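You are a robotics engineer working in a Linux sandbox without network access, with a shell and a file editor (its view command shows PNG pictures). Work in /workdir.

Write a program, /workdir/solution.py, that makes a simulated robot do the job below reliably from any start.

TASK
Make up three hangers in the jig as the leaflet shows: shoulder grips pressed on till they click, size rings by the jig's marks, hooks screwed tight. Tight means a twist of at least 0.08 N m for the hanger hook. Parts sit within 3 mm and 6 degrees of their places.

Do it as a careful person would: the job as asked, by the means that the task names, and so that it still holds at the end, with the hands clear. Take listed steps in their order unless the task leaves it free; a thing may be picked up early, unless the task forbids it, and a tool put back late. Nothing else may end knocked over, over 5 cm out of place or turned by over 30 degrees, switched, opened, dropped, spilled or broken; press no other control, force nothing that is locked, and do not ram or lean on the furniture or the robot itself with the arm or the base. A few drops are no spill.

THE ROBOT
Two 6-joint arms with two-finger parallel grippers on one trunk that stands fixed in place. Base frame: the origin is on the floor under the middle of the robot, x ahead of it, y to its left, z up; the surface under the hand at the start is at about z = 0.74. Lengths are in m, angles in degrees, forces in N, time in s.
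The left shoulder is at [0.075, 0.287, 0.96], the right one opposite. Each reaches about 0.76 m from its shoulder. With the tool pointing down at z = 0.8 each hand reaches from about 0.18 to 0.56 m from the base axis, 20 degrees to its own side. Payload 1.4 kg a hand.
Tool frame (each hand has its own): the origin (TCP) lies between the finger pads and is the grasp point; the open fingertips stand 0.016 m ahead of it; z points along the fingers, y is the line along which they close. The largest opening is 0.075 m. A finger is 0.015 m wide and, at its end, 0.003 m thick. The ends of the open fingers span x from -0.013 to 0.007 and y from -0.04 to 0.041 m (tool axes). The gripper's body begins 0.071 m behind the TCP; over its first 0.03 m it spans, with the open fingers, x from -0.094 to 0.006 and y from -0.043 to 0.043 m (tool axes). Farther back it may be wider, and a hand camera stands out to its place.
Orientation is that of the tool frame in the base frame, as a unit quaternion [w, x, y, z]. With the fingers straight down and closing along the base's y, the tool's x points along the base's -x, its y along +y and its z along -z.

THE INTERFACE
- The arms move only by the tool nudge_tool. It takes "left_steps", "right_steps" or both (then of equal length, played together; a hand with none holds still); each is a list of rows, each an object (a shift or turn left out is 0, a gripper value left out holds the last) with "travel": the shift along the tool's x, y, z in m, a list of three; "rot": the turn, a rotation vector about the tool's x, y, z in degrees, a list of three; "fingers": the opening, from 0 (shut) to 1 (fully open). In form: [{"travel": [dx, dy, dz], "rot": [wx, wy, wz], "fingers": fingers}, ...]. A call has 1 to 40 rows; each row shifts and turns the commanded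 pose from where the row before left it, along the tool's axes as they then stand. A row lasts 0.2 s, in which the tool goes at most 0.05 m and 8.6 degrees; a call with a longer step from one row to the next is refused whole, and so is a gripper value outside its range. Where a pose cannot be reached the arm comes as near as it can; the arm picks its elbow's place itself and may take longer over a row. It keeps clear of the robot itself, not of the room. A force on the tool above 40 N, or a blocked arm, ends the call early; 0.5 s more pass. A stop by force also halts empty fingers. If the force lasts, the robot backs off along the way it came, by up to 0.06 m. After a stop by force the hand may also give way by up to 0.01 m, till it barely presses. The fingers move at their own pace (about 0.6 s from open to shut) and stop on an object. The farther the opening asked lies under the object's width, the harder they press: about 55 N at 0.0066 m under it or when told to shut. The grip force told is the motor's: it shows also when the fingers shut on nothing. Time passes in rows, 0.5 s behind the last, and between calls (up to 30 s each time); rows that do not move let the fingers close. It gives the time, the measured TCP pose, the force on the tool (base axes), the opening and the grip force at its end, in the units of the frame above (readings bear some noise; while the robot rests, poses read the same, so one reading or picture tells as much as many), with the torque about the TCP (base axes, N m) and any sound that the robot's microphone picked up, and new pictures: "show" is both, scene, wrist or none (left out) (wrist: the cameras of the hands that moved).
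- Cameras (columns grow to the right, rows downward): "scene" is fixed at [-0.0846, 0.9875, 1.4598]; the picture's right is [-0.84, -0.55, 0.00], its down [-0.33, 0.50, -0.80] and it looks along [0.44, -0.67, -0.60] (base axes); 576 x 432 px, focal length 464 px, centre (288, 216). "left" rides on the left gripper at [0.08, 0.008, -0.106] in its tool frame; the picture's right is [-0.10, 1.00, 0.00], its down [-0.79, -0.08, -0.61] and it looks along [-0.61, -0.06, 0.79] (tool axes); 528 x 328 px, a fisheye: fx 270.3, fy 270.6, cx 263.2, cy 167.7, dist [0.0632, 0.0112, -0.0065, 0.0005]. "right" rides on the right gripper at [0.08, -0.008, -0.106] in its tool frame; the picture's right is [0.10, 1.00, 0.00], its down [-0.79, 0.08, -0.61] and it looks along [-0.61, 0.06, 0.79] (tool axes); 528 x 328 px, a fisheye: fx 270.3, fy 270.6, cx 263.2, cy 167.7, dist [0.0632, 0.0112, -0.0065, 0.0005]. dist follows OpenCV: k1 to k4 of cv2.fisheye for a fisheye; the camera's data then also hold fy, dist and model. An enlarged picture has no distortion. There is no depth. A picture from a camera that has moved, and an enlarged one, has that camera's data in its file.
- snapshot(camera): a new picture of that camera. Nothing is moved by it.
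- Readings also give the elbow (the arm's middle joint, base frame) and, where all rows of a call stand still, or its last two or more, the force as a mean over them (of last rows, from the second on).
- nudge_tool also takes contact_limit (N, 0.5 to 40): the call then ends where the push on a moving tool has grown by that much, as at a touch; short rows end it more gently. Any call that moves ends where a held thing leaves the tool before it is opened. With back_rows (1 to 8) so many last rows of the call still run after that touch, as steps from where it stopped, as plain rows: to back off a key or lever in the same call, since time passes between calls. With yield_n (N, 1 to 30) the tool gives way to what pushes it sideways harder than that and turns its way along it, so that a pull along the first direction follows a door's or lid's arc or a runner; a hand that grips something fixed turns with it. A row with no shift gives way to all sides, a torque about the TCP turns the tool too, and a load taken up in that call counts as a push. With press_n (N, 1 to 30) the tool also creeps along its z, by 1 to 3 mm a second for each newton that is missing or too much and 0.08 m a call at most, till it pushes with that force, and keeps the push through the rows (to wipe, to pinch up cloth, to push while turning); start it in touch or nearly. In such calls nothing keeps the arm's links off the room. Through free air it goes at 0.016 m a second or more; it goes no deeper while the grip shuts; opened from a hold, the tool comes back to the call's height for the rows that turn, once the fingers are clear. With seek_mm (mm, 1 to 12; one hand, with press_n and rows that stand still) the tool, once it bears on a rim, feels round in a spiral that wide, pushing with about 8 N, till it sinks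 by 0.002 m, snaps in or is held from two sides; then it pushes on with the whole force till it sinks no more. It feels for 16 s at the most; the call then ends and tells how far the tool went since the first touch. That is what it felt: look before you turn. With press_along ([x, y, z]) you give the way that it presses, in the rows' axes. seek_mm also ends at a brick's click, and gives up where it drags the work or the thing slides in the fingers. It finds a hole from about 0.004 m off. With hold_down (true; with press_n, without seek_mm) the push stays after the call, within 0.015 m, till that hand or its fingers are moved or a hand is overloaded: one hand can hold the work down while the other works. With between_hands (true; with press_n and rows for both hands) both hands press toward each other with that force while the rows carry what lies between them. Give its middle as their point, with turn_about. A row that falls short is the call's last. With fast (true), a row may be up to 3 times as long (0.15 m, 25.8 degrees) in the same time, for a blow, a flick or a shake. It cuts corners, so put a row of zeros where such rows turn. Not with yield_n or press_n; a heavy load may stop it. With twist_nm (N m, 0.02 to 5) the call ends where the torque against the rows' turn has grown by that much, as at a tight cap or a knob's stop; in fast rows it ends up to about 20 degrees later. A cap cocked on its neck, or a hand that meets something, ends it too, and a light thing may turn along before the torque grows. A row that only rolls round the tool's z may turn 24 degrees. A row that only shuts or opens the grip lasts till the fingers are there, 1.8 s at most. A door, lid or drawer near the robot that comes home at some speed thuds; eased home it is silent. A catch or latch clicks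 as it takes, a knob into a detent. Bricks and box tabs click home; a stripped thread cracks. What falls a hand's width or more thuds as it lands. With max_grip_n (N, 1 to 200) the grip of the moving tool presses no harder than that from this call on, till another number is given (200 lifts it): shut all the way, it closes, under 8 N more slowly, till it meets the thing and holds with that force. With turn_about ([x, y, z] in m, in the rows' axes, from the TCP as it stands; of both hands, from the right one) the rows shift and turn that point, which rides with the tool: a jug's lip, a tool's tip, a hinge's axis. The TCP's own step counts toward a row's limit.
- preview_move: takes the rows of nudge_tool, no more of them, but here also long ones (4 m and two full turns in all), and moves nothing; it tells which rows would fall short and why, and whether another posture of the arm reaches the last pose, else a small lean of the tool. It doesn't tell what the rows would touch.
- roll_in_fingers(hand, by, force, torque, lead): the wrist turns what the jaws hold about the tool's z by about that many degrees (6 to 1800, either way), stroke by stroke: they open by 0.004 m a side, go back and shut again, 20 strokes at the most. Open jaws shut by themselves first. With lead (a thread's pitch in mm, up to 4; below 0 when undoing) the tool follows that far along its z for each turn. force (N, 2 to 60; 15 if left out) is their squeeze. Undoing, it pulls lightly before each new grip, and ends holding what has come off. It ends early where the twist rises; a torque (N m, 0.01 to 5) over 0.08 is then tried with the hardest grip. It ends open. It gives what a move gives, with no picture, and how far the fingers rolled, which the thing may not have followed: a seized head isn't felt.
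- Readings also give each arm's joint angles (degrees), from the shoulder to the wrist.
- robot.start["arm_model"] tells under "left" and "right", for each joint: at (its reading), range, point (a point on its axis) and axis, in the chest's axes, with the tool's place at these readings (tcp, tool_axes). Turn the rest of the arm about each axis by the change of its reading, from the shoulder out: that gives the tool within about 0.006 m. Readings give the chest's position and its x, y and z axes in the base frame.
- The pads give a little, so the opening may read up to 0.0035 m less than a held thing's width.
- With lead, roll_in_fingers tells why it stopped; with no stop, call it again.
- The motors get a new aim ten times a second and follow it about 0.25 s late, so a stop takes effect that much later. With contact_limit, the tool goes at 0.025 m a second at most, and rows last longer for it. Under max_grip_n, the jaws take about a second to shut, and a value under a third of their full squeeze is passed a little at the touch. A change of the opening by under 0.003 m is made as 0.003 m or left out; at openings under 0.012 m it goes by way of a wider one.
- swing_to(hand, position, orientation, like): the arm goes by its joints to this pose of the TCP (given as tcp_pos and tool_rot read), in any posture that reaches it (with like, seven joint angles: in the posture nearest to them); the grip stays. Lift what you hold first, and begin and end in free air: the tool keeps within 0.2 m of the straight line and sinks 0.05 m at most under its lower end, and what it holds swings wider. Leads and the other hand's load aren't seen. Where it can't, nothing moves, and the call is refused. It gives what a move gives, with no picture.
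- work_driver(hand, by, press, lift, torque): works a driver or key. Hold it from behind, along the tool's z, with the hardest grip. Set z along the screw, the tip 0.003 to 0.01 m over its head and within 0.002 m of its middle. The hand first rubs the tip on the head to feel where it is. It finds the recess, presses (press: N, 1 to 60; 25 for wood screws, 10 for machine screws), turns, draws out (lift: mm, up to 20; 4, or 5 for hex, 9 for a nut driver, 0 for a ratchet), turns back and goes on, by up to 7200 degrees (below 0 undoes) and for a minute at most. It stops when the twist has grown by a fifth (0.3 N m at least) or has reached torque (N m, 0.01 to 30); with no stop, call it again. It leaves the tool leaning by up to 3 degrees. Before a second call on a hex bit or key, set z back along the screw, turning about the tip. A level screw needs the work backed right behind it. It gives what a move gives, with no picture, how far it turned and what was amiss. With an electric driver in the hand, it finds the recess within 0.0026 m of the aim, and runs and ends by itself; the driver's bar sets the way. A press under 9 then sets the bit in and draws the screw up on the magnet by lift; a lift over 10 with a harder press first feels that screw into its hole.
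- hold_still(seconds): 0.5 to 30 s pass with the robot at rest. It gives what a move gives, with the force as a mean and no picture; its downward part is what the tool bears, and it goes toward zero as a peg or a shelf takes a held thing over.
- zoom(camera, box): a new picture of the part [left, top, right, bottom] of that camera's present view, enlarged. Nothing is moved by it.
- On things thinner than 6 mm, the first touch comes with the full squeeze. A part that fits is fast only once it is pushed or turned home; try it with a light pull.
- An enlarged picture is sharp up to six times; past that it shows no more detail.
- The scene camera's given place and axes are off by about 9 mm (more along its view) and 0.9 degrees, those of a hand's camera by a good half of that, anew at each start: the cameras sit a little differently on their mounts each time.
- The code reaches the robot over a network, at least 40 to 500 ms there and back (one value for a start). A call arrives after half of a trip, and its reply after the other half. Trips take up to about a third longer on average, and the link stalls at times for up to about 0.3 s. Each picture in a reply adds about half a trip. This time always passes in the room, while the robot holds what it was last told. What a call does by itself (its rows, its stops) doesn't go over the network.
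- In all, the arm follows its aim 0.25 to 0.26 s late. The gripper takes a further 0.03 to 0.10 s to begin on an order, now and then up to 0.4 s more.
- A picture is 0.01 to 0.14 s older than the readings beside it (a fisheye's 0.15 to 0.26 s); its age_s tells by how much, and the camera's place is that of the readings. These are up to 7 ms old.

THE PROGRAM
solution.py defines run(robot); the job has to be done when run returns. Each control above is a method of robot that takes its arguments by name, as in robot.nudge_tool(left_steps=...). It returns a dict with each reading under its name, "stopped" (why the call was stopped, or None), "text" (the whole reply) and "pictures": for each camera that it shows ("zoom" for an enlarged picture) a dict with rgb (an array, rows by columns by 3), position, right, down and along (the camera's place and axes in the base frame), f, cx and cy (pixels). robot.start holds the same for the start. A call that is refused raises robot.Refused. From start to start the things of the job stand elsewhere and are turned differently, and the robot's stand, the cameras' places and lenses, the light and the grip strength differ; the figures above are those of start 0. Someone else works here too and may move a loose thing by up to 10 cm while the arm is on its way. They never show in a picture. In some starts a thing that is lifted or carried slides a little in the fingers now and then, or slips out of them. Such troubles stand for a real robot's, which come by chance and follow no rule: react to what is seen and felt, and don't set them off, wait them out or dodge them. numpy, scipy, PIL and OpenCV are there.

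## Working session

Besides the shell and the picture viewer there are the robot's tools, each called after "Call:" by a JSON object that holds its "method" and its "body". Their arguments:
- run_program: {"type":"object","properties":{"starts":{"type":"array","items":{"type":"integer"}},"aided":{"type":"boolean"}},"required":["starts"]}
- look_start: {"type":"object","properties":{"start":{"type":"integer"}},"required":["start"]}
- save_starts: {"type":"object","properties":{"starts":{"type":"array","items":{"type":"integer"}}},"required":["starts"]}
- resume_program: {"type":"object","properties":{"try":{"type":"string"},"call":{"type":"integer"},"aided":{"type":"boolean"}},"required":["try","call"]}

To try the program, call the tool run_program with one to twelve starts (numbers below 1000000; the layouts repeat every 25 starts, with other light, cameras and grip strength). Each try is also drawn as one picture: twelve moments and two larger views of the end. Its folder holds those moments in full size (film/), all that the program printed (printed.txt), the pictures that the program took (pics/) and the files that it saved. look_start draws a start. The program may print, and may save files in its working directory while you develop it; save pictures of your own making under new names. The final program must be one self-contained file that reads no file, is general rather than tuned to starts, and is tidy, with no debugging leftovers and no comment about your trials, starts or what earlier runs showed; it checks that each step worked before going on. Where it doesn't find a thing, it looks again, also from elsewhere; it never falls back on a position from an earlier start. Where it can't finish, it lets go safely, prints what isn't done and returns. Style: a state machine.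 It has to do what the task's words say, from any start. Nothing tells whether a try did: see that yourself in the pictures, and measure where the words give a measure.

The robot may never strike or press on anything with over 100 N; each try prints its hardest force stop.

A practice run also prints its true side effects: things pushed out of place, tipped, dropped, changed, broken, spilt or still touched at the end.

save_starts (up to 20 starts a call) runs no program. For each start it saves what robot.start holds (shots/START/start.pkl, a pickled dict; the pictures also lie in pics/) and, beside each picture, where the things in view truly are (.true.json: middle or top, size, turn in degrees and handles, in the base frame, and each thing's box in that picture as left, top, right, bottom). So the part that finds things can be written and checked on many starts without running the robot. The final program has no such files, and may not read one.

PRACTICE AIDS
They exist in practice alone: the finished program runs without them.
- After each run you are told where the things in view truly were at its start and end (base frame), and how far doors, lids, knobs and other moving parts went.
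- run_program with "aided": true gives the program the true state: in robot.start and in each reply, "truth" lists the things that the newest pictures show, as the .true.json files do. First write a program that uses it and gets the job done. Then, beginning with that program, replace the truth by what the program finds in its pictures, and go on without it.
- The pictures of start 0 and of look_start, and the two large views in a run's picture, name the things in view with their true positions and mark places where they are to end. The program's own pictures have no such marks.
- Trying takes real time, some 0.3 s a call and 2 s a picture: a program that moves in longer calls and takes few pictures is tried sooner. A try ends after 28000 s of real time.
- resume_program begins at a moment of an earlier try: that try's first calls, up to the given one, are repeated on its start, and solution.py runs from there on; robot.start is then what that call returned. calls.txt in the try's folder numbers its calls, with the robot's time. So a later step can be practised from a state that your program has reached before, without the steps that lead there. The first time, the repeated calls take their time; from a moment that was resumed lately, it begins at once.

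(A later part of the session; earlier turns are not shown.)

```bash
cd /workdir && cat src/h_planning.py
```

```text
# ---------------------------------------------------------------- grasps

FINGER_TIP = np.array([(6.7, 0, 16), (-2.4, 0, 16), (-11.8, 0, 7.5), (-19.1, 0, -2.2), (7.3, 0, -12)]) * MM
PAD = np.array([-2, 0, 4]) * MM
HOVER, FINGER_ROOM = 34 * MM, 16 * MM
# A tool pose in the thing's frame, the width between the pads, and how unwelcome the grasp is
# for carrying the thing and for setting it in its place.
Grasp = collections.namedtuple('Grasp', 'pose width carrying setting')


def pinch(azimuth, tilt, tip_height):
    """A tool pose whose fingertips end at this height, with their pads about the z axis."""
    pose = aimed(0, tilt)
    pad = carry(pose, [1.5 * MM, 0, 11 * MM])
    return rz(azimuth) @ shift(-pad[0], 0, tip_height - carry(pose, FINGER_TIP)[:, 2].min()) @ pose


def stud_pinch(azimuth, tilt):
    """A grasp of a lying bar's stud, with the fingers just clear of the wood. In the bar's frame."""
    pose = pinch(azimuth, tilt, 1.2 * MM)
    tip = carry(pose, FINGER_TIP)
    low = np.vstack([np.linspace(a, b, 20) for a, b in itertools.combinations(tip, 2)])
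    nearest = low[low[:, 2] < 13 * MM, 0].max()
    return inverse(BAR_LYING) @ shift(BAR_LYING[0, 3] - BAR_HEIGHT - 3.5 * MM - nearest) @ pose


def wood_pinch(y, z, slope, tilt):
    """A grasp across a lying bar at (y, z) in mm, leaning along the wood's slope. In the bar's frame."""
    middle = carry(BAR_LYING, np.array([0, y, z]) * MM)
    return inverse(BAR_LYING) @ shift(*middle[:2]) @ pinch(90 + slope, tilt, 2 * MM)


def loop_span(azimuth, tilt, slope):
    """A grasp across a hook's whole loop, with the pads on a diameter that has this slope."""
    return shift(z=LOOP_HEIGHT) @ ry(-slope) @ aimed(azimuth, tilt) @ shift(*-PAD)


def loop_pinch(azimuth, tilt):
    """A grasp of a hook's wire from both faces of the loop, pointing at the loop's middle."""
    return shift(z=LOOP_HEIGHT) @ aimed(azimuth, tilt) @ shift(z=-LOOP_RADIUS) @ shift(*-PAD)


GRASPS = {
    'bar': [Grasp(stud_pinch(azimuth, tilt), 5 * MM, (tilt / 60) ** 2, ((tilt + 32) / 18) ** 2)
            for azimuth in (0, 180) for tilt in (-32, -26, -20, -10, 0, 15, 30)] +
           [Grasp(pinch(azimuth, tilt, BAR_HEIGHT + 4 * MM), 5 * MM, (tilt / 70) ** 2, 0.0)
            for azimuth in range(0, 360, 30) for tilt in (0, 15, 30, 45)] +
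           [Grasp(wood_pinch(side * y, z, side * slope + turn, tilt), width * MM, (tilt / 60) ** 2 + y / 200, np.inf)
            for y, z, slope, width in ((45, 48.5, -23, 26), (105, 23, -23, 23.5), (155, 9.5, 0, 19))
            for side in (-1, 1) for turn in (0, 180) for tilt in (0, 18, 36)],
    'grip': [Grasp(pinch(azimuth, tilt, tip * MM), width * MM, (tilt / 60) ** 2, (tilt / 60) ** 2)
             for azimuth, tip, width in ((0, 9.5, 32), (90, 5, 20.5), (180, 9.5, 32), (270, 5, 20.5))
             for tilt in range(-20, 50, 6)],
    'ring': [Grasp(pinch(azimuth, tilt, 3 * MM), 19.5 * MM, (tilt / 60) ** 2, (tilt / 60) ** 2)
             for azimuth in range(0, 360, 20) for tilt in range(-18, 46, 9)],
    'hook': [Grasp(loop_span(azimuth, tilt, slope), 47.5 * MM, (tilt / 90) ** 2, (tilt / 70) ** 2)
             for azimuth in (-90, 90) for tilt in range(-10, 61, 10) for slope in (0, 20, 40)] +
            [Grasp(loop_pinch(azimuth, tilt), 3.5 * MM, (tilt / 90) ** 2, (tilt / 70) ** 2 + 0.3)
             for azimuth in (0, 180) for tilt in range(-10, 61, 10)],
}


def backed(tools, distance):
    """Tool poses drawn back as steeply upward as the pads allow."""
    closing, out = tools[..., :3, 1], np.array(tools)
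    out[..., :3, 3] += unit([0, 0, 1] - closing[..., 2:] * closing) * distance
    return out


# ---------------------------------------------------------------- where parts go

# A pose for a part, the thing that it is set on there (None for the table), and how unwelcome it is to wait there.
Spot = collections.namedtuple('Spot', 'pose anchor cost')
# How a part is set on, in mm over its spot: each stage lines it up at one height, within a tolerance (mm, degrees),
# and lowers it to another. Then the height at which it is let go, and how far the fingers open for that.
Fitting = collections.namedtuple('Fitting', 'stages release room')
FITTINGS = {'bar': Fitting([(21, (1, 1, 1, 0.5, 1, 0.5), 13), (4, (4, 1, 1, 0.5, 2, 1), -2)], 0, 16),
            'grip': Fitting([(8.6, (0.5, 0.5, 1, 1.5, 1.5, 1), 3)], 4.5, 6),
            'ring': Fitting([(25, (0.25, 0.25, 1, 2, 2, 20), 13)], 13, 16),
            'hook': Fitting([(11, (0.25, 0.25, 1, 1, 1, 10), 2)], 4, 16)}
# How a part may wait on the table between two grasps, and how unwelcome that is.
STANCES = {'bar': [(BAR_LYING, 0.0), (np.eye(4), 0.3)], 'grip': [(np.eye(4), 0.0)], 'ring': [(np.eye(4), 0.0)]}
REGRASP_COST, MOST_SPOTS = 1.0, 1500


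def table_spots(cell, thing, margin=16 * MM):
    """A sample of the spots on the table at which the thing is clear of all else."""
    low, size, step = np.array([-0.245, -0.62]), np.array([0.5, 1.26]), 4 * MM
    free = np.pad(np.ones((size / step).astype(int) - 2, np.uint8), 1)
    for shape, pose in cell.obstacles([thing]):
        for solid in shape.solids:
            cells = (carry(inverse(cell.jig.pose) @ pose, solid.corners)[:, :2] - low) / step
            cv2.fillConvexPoly(free, cv2.convexHull(cells[:, ::-1].round().astype(np.int32)), 0)
    room = cv2.distanceTransform(free, cv2.DIST_L2, 3) * step
    places, choices = np.mgrid[-0.21:0.2:0.03, -0.57:0.58:0.03].reshape(2, -1).T, []
    for (stance, cost), turn in itertools.product(STANCES[thing.kind], range(0, 360, 15)):
        pose = rz(turn) @ stance
        cells = ((places[:, None] + carry(pose, thing.shape.points[::7])[:, :2] - low) / step).round().astype(int)
        cells = cells.clip(0, np.array(free.shape) - 1)
        choices += [(place, pose, cost + 0.3 * margin / least)
                    for place, least in zip(places, room[cells[..., 0], cells[..., 1]].min(1)) if least > margin]
    choices = [choices[k] for k in cell.random.permutation(len(choices))[:MOST_SPOTS]]
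    return [Spot(cell.jig.pose @ shift(*place) @ pose, None, cost) for place, pose, cost in choices]


def waiting_spots(cell, thing):
    """Where a part can wait between two grasps: a hook on a bare stud or peg, anything else on the table."""
    if thing.kind != 'hook':
        return table_spots(cell, thing)
    pins = [(bar, shift(z=STUD_HEIGHT)) for bar in cell.of_kind('bar')]
    pins += [(holder, shift(peg, 0, PEG_HEIGHT)) for holder in cell.of_kind('holder') for peg in PEGS]
    return [Spot(anchor.pose @ raised(pin, -THREAD_DEPTH) @ rz(turn), anchor, 0.3 * (anchor.kind == 'holder'))
            for anchor, pin in pins if hook_at(cell, anchor.pose @ pin) in (None, thing) for turn in range(0, 360, 15)]


def release_pose(kind, spot):
    return raised(spot.pose, FITTINGS[kind].release * MM) if spot.anchor else spot.pose


# ---------------------------------------------------------------- choosing arm and grasp

Transfer = collections.namedtuple('Transfer', 'thing arm grasp spot final')
HAND_CORNERS = Solid(hand_shape(40).corners).corners


def tool_costs(arm, tools):
    """The strain of working at each of an array of tool poses; infinite where the table is in the way."""
    heights = tools[..., 2, :3] @ HAND_CORNERS.T + tools[..., 2, 3:]
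    heights -= np.where(HAND_CORNERS[:, 2] < -0.03, 6 * MM, -3 * MM)
    costs = np.maximum(*(strain(arm.model.rough_joints(backed(tools, height))) for height in (0, HOVER)))
    return np.where(heights.min(-1) > TABLE, costs, np.inf)


def hand_is_free(cell, arm, tool, gap, thing):
    return all(cell.clearance(arm, arm.model.rough_joints(backed(tool, height)), gap, [thing], True) > 3 * MM
               for height in (2.5 * MM, HOVER))


def cheapest_route(costs, carrying, setting, waiting, goal_count):
    """The best chain of up to three (pose, grasp, pose) links from the first pose to one of the next `goal_count`."""
    at_pose, steps, best = np.r_[0.0, np.full(len(costs) - 1, np.inf)], [], (np.inf, [])
    for _ in range(3):
        taking = at_pose[:, None] + costs
        leaving = taking.min(0) + carrying + costs
        ending = leaving[1:1 + goal_count] + setting
        steps.append((taking.argmin(0), leaving.argmin(1)))
        if ending.min() < best[0]:
            goal, grasp = np.unravel_index(ending.argmin(), ending.shape)
            links = [(steps[-1][0][grasp], grasp, goal + 1)]
            for origins, grasps in steps[-2::-1]:
                grasp = grasps[links[0][0]]
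                links.insert(0, (origins[grasp], grasp, links[0][0]))
            best = (ending.min(), links)
        at_pose = leaving.min(1) + waiting
    return best


def plan_route(cell, thing, goals, stops, failed):
    """The cost and the first transfer of the easiest way to bring a thing to one of the goals, by way of stops."""
    spots = [Spot(thing.pose, None, 0.0)] + goals + stops
    poses = np.array([release_pose(thing.kind, spot) for spot in spots])
    waiting = np.array([np.inf] * (1 + len(goals)) + [stop.cost + REGRASP_COST for stop in stops])
    choices = list(itertools.product(cell.arms, GRASPS[thing.kind]))
    carrying, setting = np.array([(grasp.carrying, grasp.setting) for _, grasp in choices]).T
    costs = np.stack([tool_costs(arm, poses @ grasp.pose) for arm, grasp in choices], 1)
    for old in failed:
        costs[0] += [old.thing is thing and old.arm is arm
                     and np.linalg.norm(step_between(old.grasp.pose, grasp.pose)[3:]) < 15 * DEG for arm, grasp in choices]
    checked = set()
    for _ in range(400):
        cost, links = cheapest_route(costs, carrying, setting, waiting, len(goals))
        for at, choice in {(at, choice) for start, choice, end in links for at in (start, end)} - checked:
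            checked.add((at, choice))
            arm, grasp = choices[choice]
            room = FITTINGS[thing.kind].room * MM if spots[at].anchor else FINGER_ROOM
            if not hand_is_free(cell, arm, poses[at] @ grasp.pose, grasp.width + room, thing):
                costs[at, choice] = np.inf
        if links and all(np.isfinite(costs[[start, end], choice]).all() for start, choice, end in links):
            return cost, Transfer(thing, *choices[links[0][1]], spots[links[0][2]], len(links) == 1)
        if not links:
            break
    return np.inf, None


def next_transfer(cell, things, goals, failed):
    """Which of these things to move next toward the goals, and how; grasps like those that failed cost more."""
    for regrasp, most in ((False, 1.6), (True, np.inf)):
        routes = [plan_route(cell, thing, goals, waiting_spots(cell, thing) if regrasp else [], failed)
                  for thing in things]
        cost, transfer = min(routes, key=lambda route: route[0])
        if cost < most:
            return transfer
    raise Trouble(f'no arm can bring a {things[0].kind} to its place')


def spot_for_load(cell, arm, spots):
    """The spot, of these, that suits the load best as it sits in the fingers; None if the arm can reach none."""
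    thing = arm.load
    tools = np.array([release_pose(thing.kind, spot) for spot in spots]).reshape(-1, 4, 4) @ inverse(arm.hold)
    for k in cheapest(tool_costs(arm, tools) + [spot.cost for spot in spots], 100):
        if hand_is_free(cell, arm, raised(tools[k], 2 * MM), arm.gap, thing):
            return spots[k]
    return None
```

```bash
cd /workdir && cat src/i_handling.py
```

```text
# ---------------------------------------------------------------- taking and putting

def take(cell, arm, thing, grasp):
    """Comes down on a thing by sight, grips it and lifts it."""
    cell.park(cell.other(arm))
    arm.fingers(grasp.width + FINGER_ROOM)
    cell.travel(arm, arm.joints(backed(thing.pose @ grasp.pose, HOVER + 0.02 * (thing.kind == 'hook'))))
    for doubt, height in ((6, 14 * MM), (2, 5 * MM), (1, 0.0)):
        point = thing.middle if thing.kind == 'hook' else (thing.pose @ grasp.pose)[:3, 3]
        if not sight(cell, arm, thing, doubt, doubt, point):
            raise Trouble(f'the {thing.kind} is not where it was', thing)
        arm.glide(backed(thing.pose @ grasp.pose, height))
        arm.relax()
    arm.settle(thing.pose @ grasp.pose, np.ones(6))
    off_centre = step_between(thing.pose @ grasp.pose, arm.tool)
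    arm.fingers(0)
    arm.rest()
    NOTE('gripped', arm, thing, off_centre)
    if abs(arm.gap - grasp.width + 1.3 * MM) > min(3 * MM, grasp.width / 3):
        raise Trouble(f'the fingers did not get the {thing.kind}', thing)
    arm.load, arm.held_gap = thing, arm.gap
    arm.hold = inverse(grasp.pose @ from_step(off_centre * [1, 0, 1, 0, 1, 0]))
    arm.glide(raised(arm.tool, HOVER))
    arm.relax()
    sight_load(cell, arm)


def let_go(arm, room=FINGER_ROOM):
    """Opens the fingers and draws them clear."""
    arm.load = None
    arm.fingers(arm.gap + room)
    arm.glide(backed(arm.tool, HOVER), 0.25)
    arm.relax()


def hover_over(cell, arm, pose):
    """Brings the load to a centimetre over a pose, with a look at jig and load on the way."""
    cell.park(cell.other(arm))
    for height in (28 * MM, 11 * MM):
        cell.travel(arm, arm.joints(raised(pose @ inverse(arm.hold), height)))
        register(cell, arm)
        sight_load(cell, arm)


def put_down(cell, arm, spot):
    """Sets the load on the table."""
    thing = arm.load
    hover_over(cell, arm, spot.pose)
    tool, point = spot.pose @ inverse(arm.hold), carry(arm.hold, thing.shape.middle)
    arm.line_up(tool, np.array([2, 2, 1, 0.7, 0.7, 2]), point)
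    arm.lower(point, carry(tool, point)[2] - 3 * MM)
    landed, thing.pose = thing.pose, spot.pose
    thing.slide_to(landed)
    let_go(arm)
    if not sight(cell, arm, thing, 3, 3, tool[:3, 3]):
        raise Trouble(f'the {thing.kind} did not stay where it was put', thing)


def eyes_on(cell, arm, point):
    """This arm, and the other one too if it can bring its camera to see a point from the side."""
    helper, own_ray = cell.other(arm), point - (arm.tool @ arm.camera)[:3, 3]
    if not cell.move_to_side_view(helper, point + np.array([[0, 0, 2], [0, 0, 8]]) * MM, own_ray):
        return [arm]
    register(cell, helper)
    return [arm, helper]


def height_over(thing, pose):
    """How high (mm) a thing stands over a pose; endless if it is beside it."""
    offset = carry(inverse(pose), thing.pose[:3, 3])
    return offset[2] / MM if np.linalg.norm(offset[:2]) < 3.5 * MM else np.inf


def aim_load(cell, eyes, spot, height, tolerance):
    """Lines the load up by sight, so that lowering brings it to this height over its spot. Gives the spot as seen."""
    arm = eyes[0]
    for attempt in range(4):
        home = sight_at_spot(cell, eyes, arm.load, spot)
        goal, point = raised(home, height) @ inverse(arm.hold), arm.hold[:3, 3]
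        NOTE('miss', arm, goal, point)
        if attempt == 3 or (attempt and (abs(arm.landing_miss(goal, point)) < 1.5 * tolerance).all()):
            return home
        arm.line_up(goal, tolerance, point)


def lower_in(cell, eyes, spot):
    """Lowers the load into its spot and tells whether it went in; if not, it is lifted out again."""
    arm, (stages, release, _) = eyes[0], FITTINGS[eyes[0].load.kind]
    for touch, tolerance, depth in stages:
        home = aim_load(cell, eyes, spot, touch * MM, np.array(tolerance))
        arm.lower(arm.hold[:3, 3], home[2, 3] + depth * MM)
    for next_height in (depth - 2, stages[0][0] + 10):
        home = sight_at_spot(cell, eyes, arm.load, spot)
        NOTE('depth', arm.load, home)
        if height_over(arm.load, home) < (touch + release) / 2:
            return True
        arm.lower(arm.hold[:3, 3], home[2, 3] + next_height * MM)
    return False


def set_on(cell, arm, spot):
    """Sets the load on the thing that takes it, watched from two sides, and lets go."""
    thing = arm.load
    stages, release, room = FITTINGS[thing.kind]
    entry = raised(spot.pose, stages[0][0] * MM)
    hover_over(cell, arm, entry)
    eyes = eyes_on(cell, arm, entry[:3, 3] + [0, 0, 0.03 * (thing.kind == 'bar')])
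    if not any(lower_in(cell, eyes, spot) for _ in range(3)):
        raise Trouble(f'the {thing.kind} does not go on')
    rest = rz(heading(spot.pose[:3, :3].T @ thing.pose[:3, 0])) @ shift(z=release * MM * (thing.kind != 'ring'))
    let_go(arm, room * MM)
    home = sight_at_spot(cell, eyes, thing, spot, rest, (1, 1, 3, 2, 2, 2))
    NOTE('depth', thing, home)
    if height_over(thing, home) > rest[2, 3] / MM + 3:
        raise Trouble(f'the {thing.kind} did not stay in its spot')


# ---------------------------------------------------------------- pressing a grip on

CLICK_FORCE, MOST_DEFLECTION = 16.0, 8.2


def pressing_pose(top, azimuth, tilt, lean):
    """The tool pose, its lowest fingertip point and the force per newton downward that press on a grip's top."""
    tool, outward = aimed(azimuth, tilt), rz(azimuth)[:3, 0]
    tip = FINGER_TIP[carry(tool, FINGER_TIP)[:, 2].argmin()]
    return shift(*(top - outward * lean * 6 * MM - carry(tool, tip))) @ tool, tip, outward * lean - [0, 0, 1]


def plan_pressing(cell, grip, top):
    """The arm, and the arguments of `pressing_pose`, with which the soft joints give least."""
    choices, costs = [], []
    for arm, turn, tilt, lean in itertools.product(cell.arms, range(-60, 61, 20), range(-10, 61, 10), (0, 0.15, 0.3, 0.45)):
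        way = heading(top - arm_base(arm.hand)) + turn, tilt, lean
        tool, tip, force = pressing_pose(top, *way)
        cost = tool_costs(arm, tool) + (lean / 0.5) ** 2 + (tilt / 60) ** 2 + 0.3 * arm.parked
        if np.isfinite(cost):
            choices.append((arm, way, tool))
            costs.append(cost + (abs(arm.deflection(arm.joints(tool), force * CLICK_FORCE, tip)).max() / 7) ** 4)
    for arm, way, tool in [choices[k] for k in cheapest(np.array(costs) * cell.random.uniform(1, 1.1, len(costs)), 100)]:
        if hand_is_free(cell, arm, tool, 0.0, grip):
            return arm, way
    raise Trouble('no arm can press on the grip')


def press_home(cell, grip, spot):
    """Presses a grip that stands in its notch with the shut fingertips, harder and harder till it clicks."""
    top, standing = np.array([0, 0, GRIP_HEIGHT]), shift(z=FITTINGS['grip'].release * MM)
    arm, way = plan_pressing(cell, grip, carry(spot.pose @ standing, top))
    cell.park(cell.other(arm))
    arm.fingers(0)
    cell.travel(arm, arm.joints(raised(pressing_pose(carry(spot.pose @ standing, top), *way)[0], 25 * MM)))
    register(cell, arm)
    home = sight_at_spot(cell, [arm], grip, spot, standing, (1, 1, 2, 2, 2, 2))
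    tool, tip, force = pressing_pose(carry(grip.pose, top), *way)
    arm.glide(raised(tool, 11 * MM))
    arm.line_up(tool, np.array([0.7, 1, 1, 3, 3, 3]), tip)
    arm.heard = ''
    arm.lower(tip, carry(tool, tip)[2] - 4 * MM)
    for newtons in range(4, 32, 3):
        push = arm.deflection(arm.q, force * newtons, tip)
        if arm.heard or abs(push).max() > MOST_DEFLECTION:
            break
        arm.drive([arm.q + push], 0.5, dwell=2)
        NOTE('press', arm, newtons, push, carry(inverse(home) @ arm.tool, tip))
    arm.relax()
    for _ in range(3):
        if not arm.heard:
            arm.lean_on(force * 22, 5)
            NOTE('press', arm, 0, push, carry(inverse(home) @ arm.tool, tip))
    if not arm.synced:
        arm.sync(1.5)
    arm.glide(raised(arm.tool, HOVER))
    arm.relax()
    eyes = [arm] if arm.heard else eyes_on(cell, arm, carry(spot.pose, top))
    home = sight_at_spot(cell, eyes, grip, spot, shift(z=MM), (1, 1, 2, 2, 2, 2))
    NOTE('depth', grip, home)
    if height_over(grip, home) > (3.5 if arm.heard else 1.8):
        raise Trouble('the grip did not click home')


# ---------------------------------------------------------------- screwing a hook on

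STROKE, SHORTEST_STROKE, MOST_STROKES = 180, 15, 16


def screwing_pose(apex, ahead, turn):
    """The tool pose with this way of the fingers that pinches the top of a loop which has this heading."""
    closing, pose = unit(np.cross(ahead, rz(turn)[:3, 0])), shift(*apex)
    pose[:3, :3] = np.c_[np.cross(closing, ahead), closing, ahead]
    return pose @ shift(*-PAD)


def plan_screwing(cell, hook, apex):
    """The arm, the most upright way of its fingers, and the heading at which its strokes end."""
    choices, costs = [], []
    for arm, turn, tilt, end in itertools.product(cell.arms, range(-40, 41, 20), range(0, 66, 5), (70, 80, 90)):
        azimuth = heading(apex - arm_base(arm.hand)) + turn
        ahead, turns = aimed(azimuth, tilt)[:3, 2], azimuth + end + np.linspace(0, STROKE + SHORTEST_STROKE, 9)
        tools = np.array([screwing_pose(apex, ahead, turn) for turn in turns])
        choices.append((arm, ahead, turns[0], tools))
        costs.append(strain(arm.model.rough_joints(tools)).max() + (tilt / 35) ** 2)
    for arm, ahead, end, tools in [choices[k] for k in cheapest(np.array(costs), 60)]:
        if all(hand_is_free(cell, arm, tool, 24 * MM, hook) for tool in tools):
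            return arm, ahead, end
    raise Trouble('no arm can turn the hook')


def screw_tight(cell, hook, spot):
    """Turns a hook that stands on its stud by half turns, till its resistance forces the pinching fingers apart."""
    axis = shift(*spot.pose[:3, 3])
    spot, top = spot._replace(pose=axis), np.array([0, 0, LOOP_HEIGHT + LOOP_RADIUS])
    offset = shift(z=np.clip(hook.pose[2, 3] - axis[2, 3], 0, 4 * MM)) @ rz(heading(hook.pose[:3, 0]))
    arm, ahead, end = plan_screwing(cell, hook, carry(axis @ offset, top))
    back = ahead * (0.025 + LOOP_RADIUS * (1 + ahead[2]))

    def arc(point, first, last):
        return [arm.joints(screwing_pose(point, ahead, turn)) for turn in np.linspace(first, last, 2 + int(abs(last - first) / 10))]

    cell.park(cell.other(arm))
    arm.fingers(24 * MM)
    at, tight = end + STROKE / 2, False
    cell.travel(arm, arm.joints(screwing_pose(carry(axis @ offset, top) - back, ahead, at)))
    for _ in range(MOST_STROKES):
        register(cell, arm)
        home = sight_at_spot(cell, [arm], hook, spot, offset, (0.7, 0.7, 1.5, 1, 1, 15))
        NOTE('depth', hook, home)
        height, turn = height_over(hook, home), heading(hook.pose[:3, 0])
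        if height > 8:
            raise Trouble('the hook is off its stud')
        if tight and height < 1.5:
            return
        offset = shift(z=np.clip(height, 0, 4) * MM) @ rz(turn)
        apex, start = carry(axis @ offset, top) - [0, 0, MM], end + SHORTEST_STROKE + (turn - end - SHORTEST_STROKE) % STROKE
        arm.move(arc(apex - back, at, start))
        arm.glide(screwing_pose(apex, ahead, start))
        arm.settle(screwing_pose(apex, ahead, start), np.array([1, 1, 1.5, 2, 2, 2]), PAD, 5)
        arm.fingers(0, 14 / -ahead[2])
        arm.rest()
        for first, at in itertools.pairwise(np.linspace(start, end, 2 + int((start - end) / 24))):
            arm.move(arc(apex, first, at)[1:], 0.8, slack=9)
            NOTE('turned', arm, at - end)
            tight = arm.gap > 8 * MM
            if tight:
                break
        arm.relax()
        offset = offset @ rz(at - start + 15 * tight)
        arm.fingers(24 * MM)
        arm.glide(screwing_pose(apex - back, ahead, at))
        arm.move(arc(apex - back, at, end + STROKE / 2))
        arm.relax()
        at = end + STROKE / 2
    raise Trouble('the hook does not get tight')
```

```bash
cd /workdir && cat src/j_job.py src/z_run.py dev/h.py build.py dev/om.py
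```

```text
# ---------------------------------------------------------------- the job

State = enum.Enum('State', 'WAKE LOCATE SURVEY READ_MARKS CHOOSE PICK DELIVER FASTEN INSPECT RECOVER GIVE_UP FINISH DONE')
# Per kind, in the leaflet's order: the height of its place over the bar's feet, its turns, and its places along a bar.
SEATS = {'bar': (0.0, (0, 180), [0.0]),
         'grip': (GRIP_SEAT, (0, 180), [NOTCH_MIDDLE, -NOTCH_MIDDLE]),
         'ring': (BAR_HEIGHT, range(0, 360, 20), [0.0]),
         'hook': (STUD_HEIGHT - THREAD_DEPTH, range(0, 360, 15), [0.0])}
JIG_LOOKOUTS = [(0.52, 0.2), (0.52, -0.1), (0.52, 0.45), (0.65, 0.2), (0.4, 0.2)]
OVERVIEWS = [(-0.05, -0.38), (-0.14, -0.12), (-0.05, 0.38), (-0.15, 0.1), (0.08, -0.3), (-0.15, -0.5), (-0.15, 0.3),
             (0.08, 0.5), (0.08, -0.52), (0.08, 0.28), (-0.15, 0.55), (0.1, 0.0)]
MOST_SETBACKS = 10


class Place:
    """Where one part of a hanger is to end, and how far that has got."""

    def __init__(self, kind, slot, along):
        self.kind, self.slot, self.along, self.thing, self.done = kind, slot, along, None, False

    def __str__(self):
        side = f'{"left" if self.along > 0 else "right"} ' if self.along else ''
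        return f'the {side}{self.kind} of the {("near", "middle", "far")[self.slot]} hanger'


class Job:
    """The state machine: each state is a method that does its work and returns the next state."""

    def __init__(self, robot):
        self.cell, self.marks, self.tied = Cell(robot), None, []
        self.places = [Place(kind, slot, along) for kind in SEATS for slot in (2, 1, 0) for along in SEATS[kind][2]]
        self.transfer, self.failed, self.setbacks, self.last_seen = None, [], 0, []

    def work(self, state):
        while state is not State.DONE:
            NOTE('state', self, state)
            try:
                state = getattr(self, state.name.lower())()
            except (Trouble, self.cell.robot.Refused) as trouble:
                state = self.after_trouble(state, trouble)

    def after_trouble(self, state, trouble):
        print(f'{state.name}: {trouble}')
        self.setbacks += 1
        self.failed += [self.transfer] * (state in (State.PICK, State.DELIVER))
        self.forget(getattr(trouble, 'lost', None))
        if state in (State.GIVE_UP, State.FINISH):
            return State.FINISH if state is State.GIVE_UP else State.DONE
        return State.RECOVER if self.setbacks < MOST_SETBACKS else State.GIVE_UP

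    def forget(self, lost):
        """Drops a thing from what is known; a hook missing from the holder puts all of the holder in doubt."""
        if lost is None:
            return
        gone = [lost]
        for holder in self.cell.of_kind('holder'):
            hooks = [hook_at(self.cell, holder.pose @ shift(peg, 0, HOLDER_HEIGHT)) for peg in PEGS]
            gone += [holder, *hooks] * (lost in hooks)
        self.cell.things = [thing for thing in self.cell.things if thing not in gone]
        self.last_seen = [lost.middle[:2]]
        for place in self.places:
            if place.thing is lost:
                place.thing, place.done = None, False

    @property
    def place(self):
        """The place that is being worked on."""
        return next((place for place in self.places if not place.done), None)

    def spots(self, place):
        height, turns, _ = SEATS[place.kind]
        pose = self.cell.jig.pose @ shift(SLOTS[place.slot], place.along, REST_HEIGHT + height)
        bar = next(other.thing for other in self.places if other.slot == place.slot)
        return [Spot(pose @ rz(turn), self.cell.jig if place.kind == 'bar' else bar, 0.0) for turn in turns]

    def missing(self):
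        return [kind for kind in ('holder', *SEATS) if lacks(self.cell, kind)]

    def wake(self):
        """Finds each camera's place on its hand, and takes the arms out of the way."""
        for arm in self.cell.arms:
            arm.sync()
            found = arm.find_camera(arm.lens)
            arm.move([PARKED])
            arm.relax()
            if not (found or arm.find_camera(arm.look())):
                print(f'the {arm.hand} camera does not show its fingers well')
        return State.CHOOSE

    def locate(self):
        """Finds the jig with each arm's camera."""
        cell = self.cell
        for arm in [arm for arm in cell.arms if arm not in self.tied]:
            points = ([cell.jig.middle[:2]] if cell.jig else []) + JIG_LOOKOUTS
            if not any(cell.move_to_vantage(arm, np.r_[point, TABLE], 0.44, 30) and look_for_jig(cell, arm)
                       for point in points):
                raise Trouble(f'the {arm.hand} camera does not find the jig')
            self.tied.append(arm)
        return State.CHOOSE

    def survey(self):
        """Looks over the table from one place after another, till all parts are known."""
        cell = self.cell
        for point in self.last_seen + [cell.jig.middle[:2] + offset for offset in OVERVIEWS]:
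            point = np.r_[point + cell.random.normal(0, 0.01 * self.setbacks, 2), TABLE]
            if set(self.missing()) <= {'hook'}:
                break
            arm = next((arm for arm in cell.by_nearness(point) if cell.move_to_vantage(arm, point, 0.34, 15)), None)
            if arm:
                register(cell, arm)
                look_for_parts(cell, arm)
        for holder, turn in itertools.product(cell.of_kind('holder'), (0, 45, -45)):
            for arm in cell.by_nearness(holder.middle):
                if lacks(cell, 'hook') and cell.move_to_vantage(arm, holder.middle + [0, 0, 0.04], 0.26, 50, turn):
                    sight(cell, arm, holder, 3, 3)
                    look_for_hooks(cell, arm, holder)
        if self.missing():
            raise Trouble(f'not all are found: {", ".join(self.missing())}')
        return State.CHOOSE

    def read_marks(self):
        """Reads which colour the jig marks for each slot; the close looks also tie both arms to the jig."""
        cell, patches = self.cell, collections.defaultdict(list)
        for arm, look in itertools.product(cell.arms, ((0.3, 55, 25), (0.27, 20, -25), (0.25, 65, -15))):
            if cell.move_to_vantage(arm, cell.jig.middle, *look) and register(cell, arm):
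                for colour, places in mark_patches(arm.look(cell.jig.middle, 0.13), cell.screens(), cell.jig).items():
                    patches[colour] += places.tolist()
        NOTE('marks', patches)
        across = {colour: np.median(places) for colour, places in patches.items() if len(places) > 100}
        if len(across) < len(SLOTS) or np.diff(sorted(across.values())).min() < 0.04:
            raise Trouble('the marks of the jig are not clear')
        self.marks = sorted(across, key=across.get)
        return State.CHOOSE

    def choose(self):
        """Decides what comes next, by what is known and what is done."""
        cell, place = self.cell, self.place
        if len(self.tied) < len(cell.arms):
            return State.LOCATE
        if any(arm.load for arm in cell.arms):
            return State.DELIVER
        if self.missing():
            return State.SURVEY
        if self.marks is None:
            return State.READ_MARKS
        if place is None:
            return State.INSPECT
        place.thing = place.thing or (hook_at(cell, self.spots(place)[0].pose) if place.kind == 'hook' else None)
        if place.thing:
            return State.FASTEN
        loose = [thing for thing in cell.of_kind(place.kind) if all(other.thing is not thing for other in self.places)
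                 and (place.kind != 'ring' or thing.colour == self.marks[place.slot])]
        self.transfer = next_transfer(cell, loose, self.spots(place), self.failed)
        return State.PICK

    def pick(self):
        take(self.cell, self.transfer.arm, self.transfer.thing, self.transfer.grasp)
        return State.DELIVER

    def deliver(self):
        """Brings the load to its place, or to where it waits for another grasp."""
        cell, (thing, arm, _, stop, final) = self.cell, self.transfer
        hopeless = sum(old is self.transfer for old in self.failed) >= 2
        spot = None if hopeless else spot_for_load(cell, arm, self.spots(self.place) if final else [stop])
        if spot and final:
            set_on(cell, arm, spot)
            self.place.thing = thing
            return State.FASTEN
        self.lay_down(arm, spot)
        self.setbacks += 1
        return State.CHOOSE if self.setbacks < MOST_SETBACKS else State.GIVE_UP

    def lay_down(self, arm, spot=None):
        spot = spot or spot_for_load(self.cell, arm, waiting_spots(self.cell, arm.load))
        if spot is None:
            raise Trouble(f'there is no spot for the {arm.load.kind}')
        (set_on if spot.anchor else put_down)(self.cell, arm, spot)

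    def fasten(self):
        """Presses a grip home or screws a hook tight; bars and rings are done once they sit."""
        place = self.place
        spot = min(self.spots(place), key=lambda spot: angle_between(spot.pose[:3, 0], place.thing.pose[:3, 0]))
        if place.kind == 'hook':
            screw_tight(self.cell, place.thing, spot)
        else:
            if place.kind == 'grip':
                press_home(self.cell, place.thing, spot)
            place.thing.pose = spot.pose
        place.done, self.setbacks = True, 0
        return State.CHOOSE

    def inspect(self):
        return State.FINISH

    def recover(self):
        """Gets the hands out of touch, whatever they were doing."""
        for arm in self.cell.arms:
            arm.rest()
            if not arm.synced:
                arm.sync()
            if not arm.parked:
                if not arm.load:
                    arm.fingers(arm.gap + 10 * MM)
                arm.move([lifted(arm, arm.q, HOVER)], 0.3)
                arm.relax()
        return State.CHOOSE

    def give_up(self):
        """Lets go safely of what the hands hold."""
        self.recover()
        for arm in self.cell.arms:
            if arm.load:
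                self.lay_down(arm)
        return State.FINISH

    def finish(self):
        """Tells what is not done, and takes the hands away."""
        for place in self.places:
            if not place.done:
                print(f'not done: {place}')
        for arm in self.cell.arms:
            self.cell.park(arm)
        return State.DONE


def run(robot):
    Job(robot).work(State.WAKE)
# dev harness (never part of the final program)
import os,json,io,glob,traceback
DBG={'n':0,'log':None,'t0':time.process_time(),'truth':None}
STOP=None; RESUME=None
def log(*a):
    if DBG['log'] is None: DBG['log']=open('log.txt','a')
    print(*a,file=DBG['log'],flush=True)
def fmt(v,d=1): return ' '.join(f'{x:.{d}f}' for x in v)
def off(a,b): return fmt(step_between(a,b)/MM_DEG)
def tilt_of(T): return f'{angle_between(T[:3,2],[0,0,-1]):.0f}'
class Stop(BaseException): pass
def NOTE(tag,*a):
    if tag=='call':
        arm,r=a
        if r.get('heard'): log('  HEARD',r['heard'],'call',arm.robot.n)
        if r['stopped']: log('  STOPPED',r['stopped'],'call',arm.robot.n,'|',r['text'][:200])
    elif tag=='fit':
        arm,thing,views,fit=a; ns=[]
        for view in views:
            DBG['n']+=1; n=DBG['n']; ns.append(n)
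            im=view.rgb[:,:,::-1].copy()
            P=carry(fit.pose,thing.shape.outline(carry(inverse(fit.pose),view.pose[:3,3]))[0]); P=P[unhidden(view,P,())]
            uv=np.round(view.project(P)).astype(int); im[uv[:,1],uv[:,0]]=(0,255,0) if fit.good else (0,0,255)
            cv2.putText(im,f'{n} {thing.kind} {fit.support:.2f} {fit.share:.2f}',(4,16),0,.55,(0,255,255),2); cv2.imwrite(f'o{n:03d}.jpg',im,[1,92])
        d=step_between(thing.pose,fit.pose); d=np.r_[thing.pose[:3,:3]@d[:3],thing.pose[:3,:3]@d[3:]]/MM_DEG
        log(f'  o{",".join(map(str,ns))} c{arm.robot.n} {arm.hand[0]} {thing.kind}{"*" if thing is arm.load else ""} {fit.support:.2f}/{fit.count}/{fit.share:.2f}/{fit.surprise:.0f}{"" if fit.good else " BAD"} | {fmt(d)}')
    elif tag=='state':
        job,state=a; robot=job.cell.robot; extra=''
        if state is State.PICK:
            t=job.transfer; extra=f'{t.thing.kind} at {fmt(t.thing.pose[:2,3],3)} {t.arm.hand} w{t.grasp.width/MM:.0f} {"final" if t.final else "relay"} tilt {tilt_of(t.thing.pose@t.grasp.pose)}>{tilt_of(t.spot.pose@t.grasp.pose)}'
        log(f'{state.name} call {robot.n} cpu {time.process_time()-DBG["t0"]:.0f} [{job.place}] {extra}')
        if state in(State.CHOOSE,State.FASTEN,State.DELIVER): save(job,state,f'ck{robot.n}.pkl')
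        if STOP and eval(STOP): raise Stop
    elif tag=='gripped': log('  gap',round(a[0].gap/MM,1),'off',fmt(a[2]/MM_DEG),'q',fmt(a[0].q,0))
    elif tag=='miss': log('  miss',fmt(a[0].landing_miss(a[1],a[2]),2),'q',fmt(a[0].q,0))
    elif tag=='lined': log('  lined',a[0],fmt(a[1],2))
    elif tag=='depth': log('  depth',off(a[1],a[0].pose))
    elif tag=='press': log('  press',a[1],f'{abs(a[2]).max():.1f}',fmt(a[3]/MM),a[0].heard)
    elif tag=='turned': log(f'  turned {a[1]:.0f} gap {a[0].gap/MM:.1f} lag',fmt(a[0].aim-a[0].q))
    elif tag=='marks': log('  marks',{c:(len(p),round(np.median(p)/MM) if p else None) for c,p in a[0].items()})
    else: log(' ',tag,*a)
def shared(robot): return {'robot':robot,**{k:v.shape for k,v in KINDS.items()},**{k:v for k,v in globals().items() if isinstance(v,type) and k[0].isupper() and k not in('Rotation','ConvexHull')}}
def save(job,state,name):
    ids={id(v):k for k,v in shared(job.cell.robot).items()}
    class P(pickle.Pickler):
        def persistent_id(s,o):
            if id(o) in ids: return ids[id(o)]
            if isinstance(o,View): return 'lens:'+[a.hand for a in job.cell.arms if a.lens is o][0]
        def reducer_override(s,o):
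            if isinstance(o,(Transfer,Grasp,Spot)): return type(o),tuple(o)
            return NotImplemented
    with open(name,'wb') as f: P(f).dump((job,state.name,job.cell.robot.n))
    if not os.path.exists('lens.pkl'): pickle.dump({a.hand:vars(a.lens) for a in job.cell.arms},open('lens.pkl','wb'))
def load(robot,path):
    sh=shared(robot); lenses=pickle.load(open(os.path.dirname(path)+'/lens.pkl','rb'))
    class U(pickle.Unpickler):
        def persistent_load(s,k):
            if k.startswith('lens:'): v=View.__new__(View); vars(v).update(lenses[k[5:]]); return v
            return sh[k]
    return U(open(path,'rb')).load()
class Counting:
    def __init__(s,robot,n=0): s.r,s.n,s.start,s.Refused=robot,n,robot.start,robot.Refused
    def __getattr__(s,name):
        def call(**k): out=getattr(s.r,name)(**k); s.n+=1; return out
        return call
_print=print
def print(*a,**k):
    _print(*a,**k)
    if 'file' not in k: log('!!',*a)
def run(robot):
    robot=Counting(robot)
    if robot.start['clock']>1:
        job,name,robot.n=load(robot,RESUME); state=State[name]
    else: job,state=Job(robot),State.WAKE
    try: job.work(state)
    except Stop: pass
    except Exception: print(traceback.format_exc()[-900:])
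    pickle.dump([(t.kind,t.colour,t.pose) for t in [job.cell.jig]+job.cell.things if t],open('things.pkl','wb'))
    print('calls',robot.n,'cpu',round(time.process_time()-DBG['t0']),'done',sum(p.done for p in job.places))
import glob,sys,re
src=''.join(open(f).read() for f in sorted(glob.glob('/workdir/src/[a-y]_*.py')))
if len(sys.argv)>1:
    opts=[a for a in sys.argv[1:] if '=' in a]
    src+='\n\nimport pickle,time\nnp.set_printoptions(precision=2,suppress=True,linewidth=200)\n'+''.join(open(a).read() for a in sys.argv[1:] if '=' not in a)+'\n'+'\n'.join(opts)+'\n'
else:
    src=re.sub(r'^ *NOTE\(.*\n','',src,flags=re.M)+open('/workdir/src/z_run.py').read()
compile(src,'solution.py','exec'); open('/workdir/solution.py','w').write(src)
# python3 dev/om.py RUN[:start] COLS SCALE n...  -> montage of overlay pictures
import sys,glob,cv2
from mont import mont
r=sys.argv[1].split(':'); run=sorted(glob.glob(f'/workdir/runs/{int(r[0]):03d}_start'+(r[1] if len(r)>1 else '*')))[0]
mont([cv2.imread(f'{run}/o{int(n):03d}.jpg') if n.isdigit() else cv2.imread(sorted(glob.glob(f'{run}/{n}*'))[0]) for n in sys.argv[4:]],int(sys.argv[2]),scale=float(sys.argv[3]))
```

```bash
cd /workdir && for s in 0 7; do echo "== $s"; grep -n '!!\|STOPPED' runs/025_start$s/log.txt; done; echo; grep -n -B12 '!! PICK: the left arm did not arrive' runs/025_start0/log.txt | cut -c1-150; grep -n -B12 '!! PICK: the left arm did not arrive' runs/025_start7/log.txt | cut -c1-150
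```

```text
== 0
265:!! PICK: the left arm did not arrive
611:!! DELIVER: the grip does not sit well in the fingers
843:!! DELIVER: the ring does not go on
1386:!! calls 2679 cpu 440 done 15
== 7
269:!! DELIVER: the bar did not stay where it was put
480:!! DELIVER: the grip does not go on
535:!! PICK: the left arm did not arrive
880:!! DELIVER: the ring does not go on
974:!! DELIVER: the ring does not go on
1083:!! DELIVER: the ring does not go on
1564:!! DELIVER: the hook does not go on
1660:!! DELIVER: the hook does not go on
1837:!! calls 3483 cpu 528 done 15

253-  o200 c415 l jig 0.87/476/0.69/2 | 0.6 0.1 0.6 -0.1 -0.2 0.0
254-  o201 c416 r jig 0.88/653/0.27/3 BAD | 1.0 0.7 1.1 0.1 -0.2 0.1
255-  o202 c416 l bar 0.87/399/0.78/0 | -0.3 0.3 0.4 -0.1 -0.4 -0.3
256-  depth 0.3 -0.2 0.4 0.1 0.4 -0.1
257-FASTEN call 416 cpu 105 [the bar of the near hanger] 
258-CHOOSE call 416 cpu 105 [the left grip of the far hanger] 
259-PICK call 416 cpu 106 [the left grip of the far hanger] grip at 0.236 0.070 left w20 final tilt 4>4
260-  o203 c422 l grip 0.93/257/0.98/2 | -0.5 -1.8 1.1 -0.1 -0.2 0.1
261-  crept 0.22691489970552062
262-  o204 c427 l grip 0.92/218/0.98/1 | 0.4 0.8 0.5 0.1 -0.0 -0.0
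263-  crept 0.368949196645184
264-  o205 c432 l grip 0.93/218/0.98/0 | -0.0 0.2 0.4 0.1 0.1 -0.0
265:!! PICK: the left arm did not arrive
523-  HEARD snap call 797
524-  press 22 7.7 2.4 7.1 11.5 snap
525-  crept 0.2223069009815599
526-  o364 c803 l bar 0.86/85/0.98/0 | -0.4 -0.0 0.0 -0.0 -0.0 0.1
527-  o365 c803 l grip 0.91/222/0.98/1 | 0.0 0.5 -1.1 -0.3 -0.0 0.8
528-  depth -0.0 -0.5 -0.1 0.3 0.1 0.8
529-CHOOSE call 803 cpu 174 [the right grip of the middle hanger] 
530-PICK call 803 cpu 175 [the right grip of the middle hanger] grip at 0.278 0.406 left w20 final tilt 22>22
531-  crept 0.6727849593168004
532-  o366 c809 l grip 0.94/212/0.76/1 | -1.2 -3.4 0.3 -0.2 0.2 -0.2
533-  crept 0.2896078757234803
534-  o367 c814 l grip 0.94/182/0.76/1 | 0.0 0.1 -0.6 -0.1 0.1 0.2
535:!! PICK: the left arm did not arrive
```

```bash
cd /workdir && sed -n 428,442p runs/025_start0/calls.txt | cut -c1-260; ls runs/025_start0 | grep -v '^o[0-9]\|^ck'; sed -n 265,282p runs/025_start0/log.txt | cut -c1-150;  sed -n 535,548p runs/025_start7/log.txt | cut -c1-150
```

```text
428 667.2 s nudge_tool
429 668.2 s nudge_tool
430 668.5 s zoom
431 669.9 s hold_still
432 670.1 s zoom
433 671.9 s nudge_tool
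434 673.2 s hold_still
435 674.2 s swing_to
436 675.3 s nudge_tool
437 677.1 s nudge_tool
438 678.1 s nudge_tool
439 679.3 s hold_still
440 681.9 s nudge_tool
441 690.4 s nudge_tool
442 691.4 s nudge_tool
calls.txt
film
film.png
lens.pkl
log.txt
pics
printed.txt
solution.py
things.pkl
!! PICK: the left arm did not arrive
RECOVER call 433 cpu 108 [the left grip of the far hanger] 
CHOOSE call 439 cpu 108 [the left grip of the far hanger] 
PICK call 439 cpu 109 [the left grip of the far hanger] grip at 0.270 0.250 left w20 final tilt 4>4
  o206 c443 l grip 0.94/256/0.98/1 | -0.1 1.0 -1.0 -0.2 -0.1 -0.5
  o207 c446 l grip 0.94/256/0.98/0 | 0.4 0.3 -0.2 -0.1 -0.2 -0.2
  o208 c449 l grip 0.92/259/0.98/0 | -0.2 -0.1 -0.3 -0.1 0.1 -0.1
  gap 19.8 off -0.4 0.3 0.3 0.4 -0.4 -0.0 q 4 14 147 15 92 73
  o209 c461 l grip* 0.89/138/0.93/1 | 0.3 0.6 -0.4 -1.7 0.8 -0.0
DELIVER call 461 cpu 111 [the left grip of the far hanger] 
  o210 c464 l jig 0.00/0/0.00/0 BAD | 0.0 0.0 0.0 0.0 0.0 0.0
  o211 c465 l grip* 0.85/136/0.86/0 | 0.0 0.7 -0.6 0.7 0.2 0.0
  o212 c468 l jig 0.00/0/0.00/0 BAD | 0.0 0.0 0.0 0.0 0.0 0.0
  o213 c469 l grip* 0.93/137/0.83/1 | -0.0 -1.1 1.0 -1.3 -0.1 0.0
  lined 1 -0.91 -1.64 -0.00 -0.50 -0.10 -0.20
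  o214 c476 l grip 0.95/257/0.98/0 | 0.1 -0.1 0.2 0.0 0.2 -0.1
CHOOSE call 476 cpu 112 [the left grip of the far hanger] 
PICK call 476 cpu 114 [the left grip of the far hanger] grip at 0.382 0.606 left w20 final tilt 4>4
!! PICK: the left arm did not arrive
RECOVER call 815 cpu 176 [the right grip of the middle hanger] 
CHOOSE call 821 cpu 176 [the right grip of the middle hanger] 
PICK call 821 cpu 178 [the right grip of the middle hanger] grip at 0.276 0.403 left w20 final tilt 16>16
  o368 c825 l grip 0.96/239/0.76/0 | -0.3 0.4 0.1 -0.1 0.2 -0.2
  o369 c828 l grip 0.93/241/0.76/1 | -0.2 -0.7 0.0 -0.2 0.2 -0.4
  o370 c831 l grip 0.88/240/0.67/1 | -0.6 -0.2 0.2 -0.4 0.1 0.0
  gap 19.7 off 1.8 1.5 0.7 -0.2 0.3 -0.1 q -21 14 147 4 96 17
  o371 c846 l grip* 0.93/133/0.67/1 | 0.2 0.1 -0.1 -0.9 0.0 0.1
DELIVER call 846 cpu 179 [the right grip of the middle hanger] 
  o372 c850 l jig 0.96/534/0.74/3 | 0.3 -0.9 -0.5 -0.2 -0.1 0.0
  o373 c851 l grip* 0.89/134/0.98/0 | -0.0 0.0 -0.1 0.9 -0.3 -0.2
  o374 c854 l jig 0.95/458/0.65/2 | -0.4 0.3 -0.1 -0.0 0.0 0.0
  o375 c855 l grip* 0.92/134/0.86/0 | 0.1 0.3 0.2 0.4 -0.1 0.3
```

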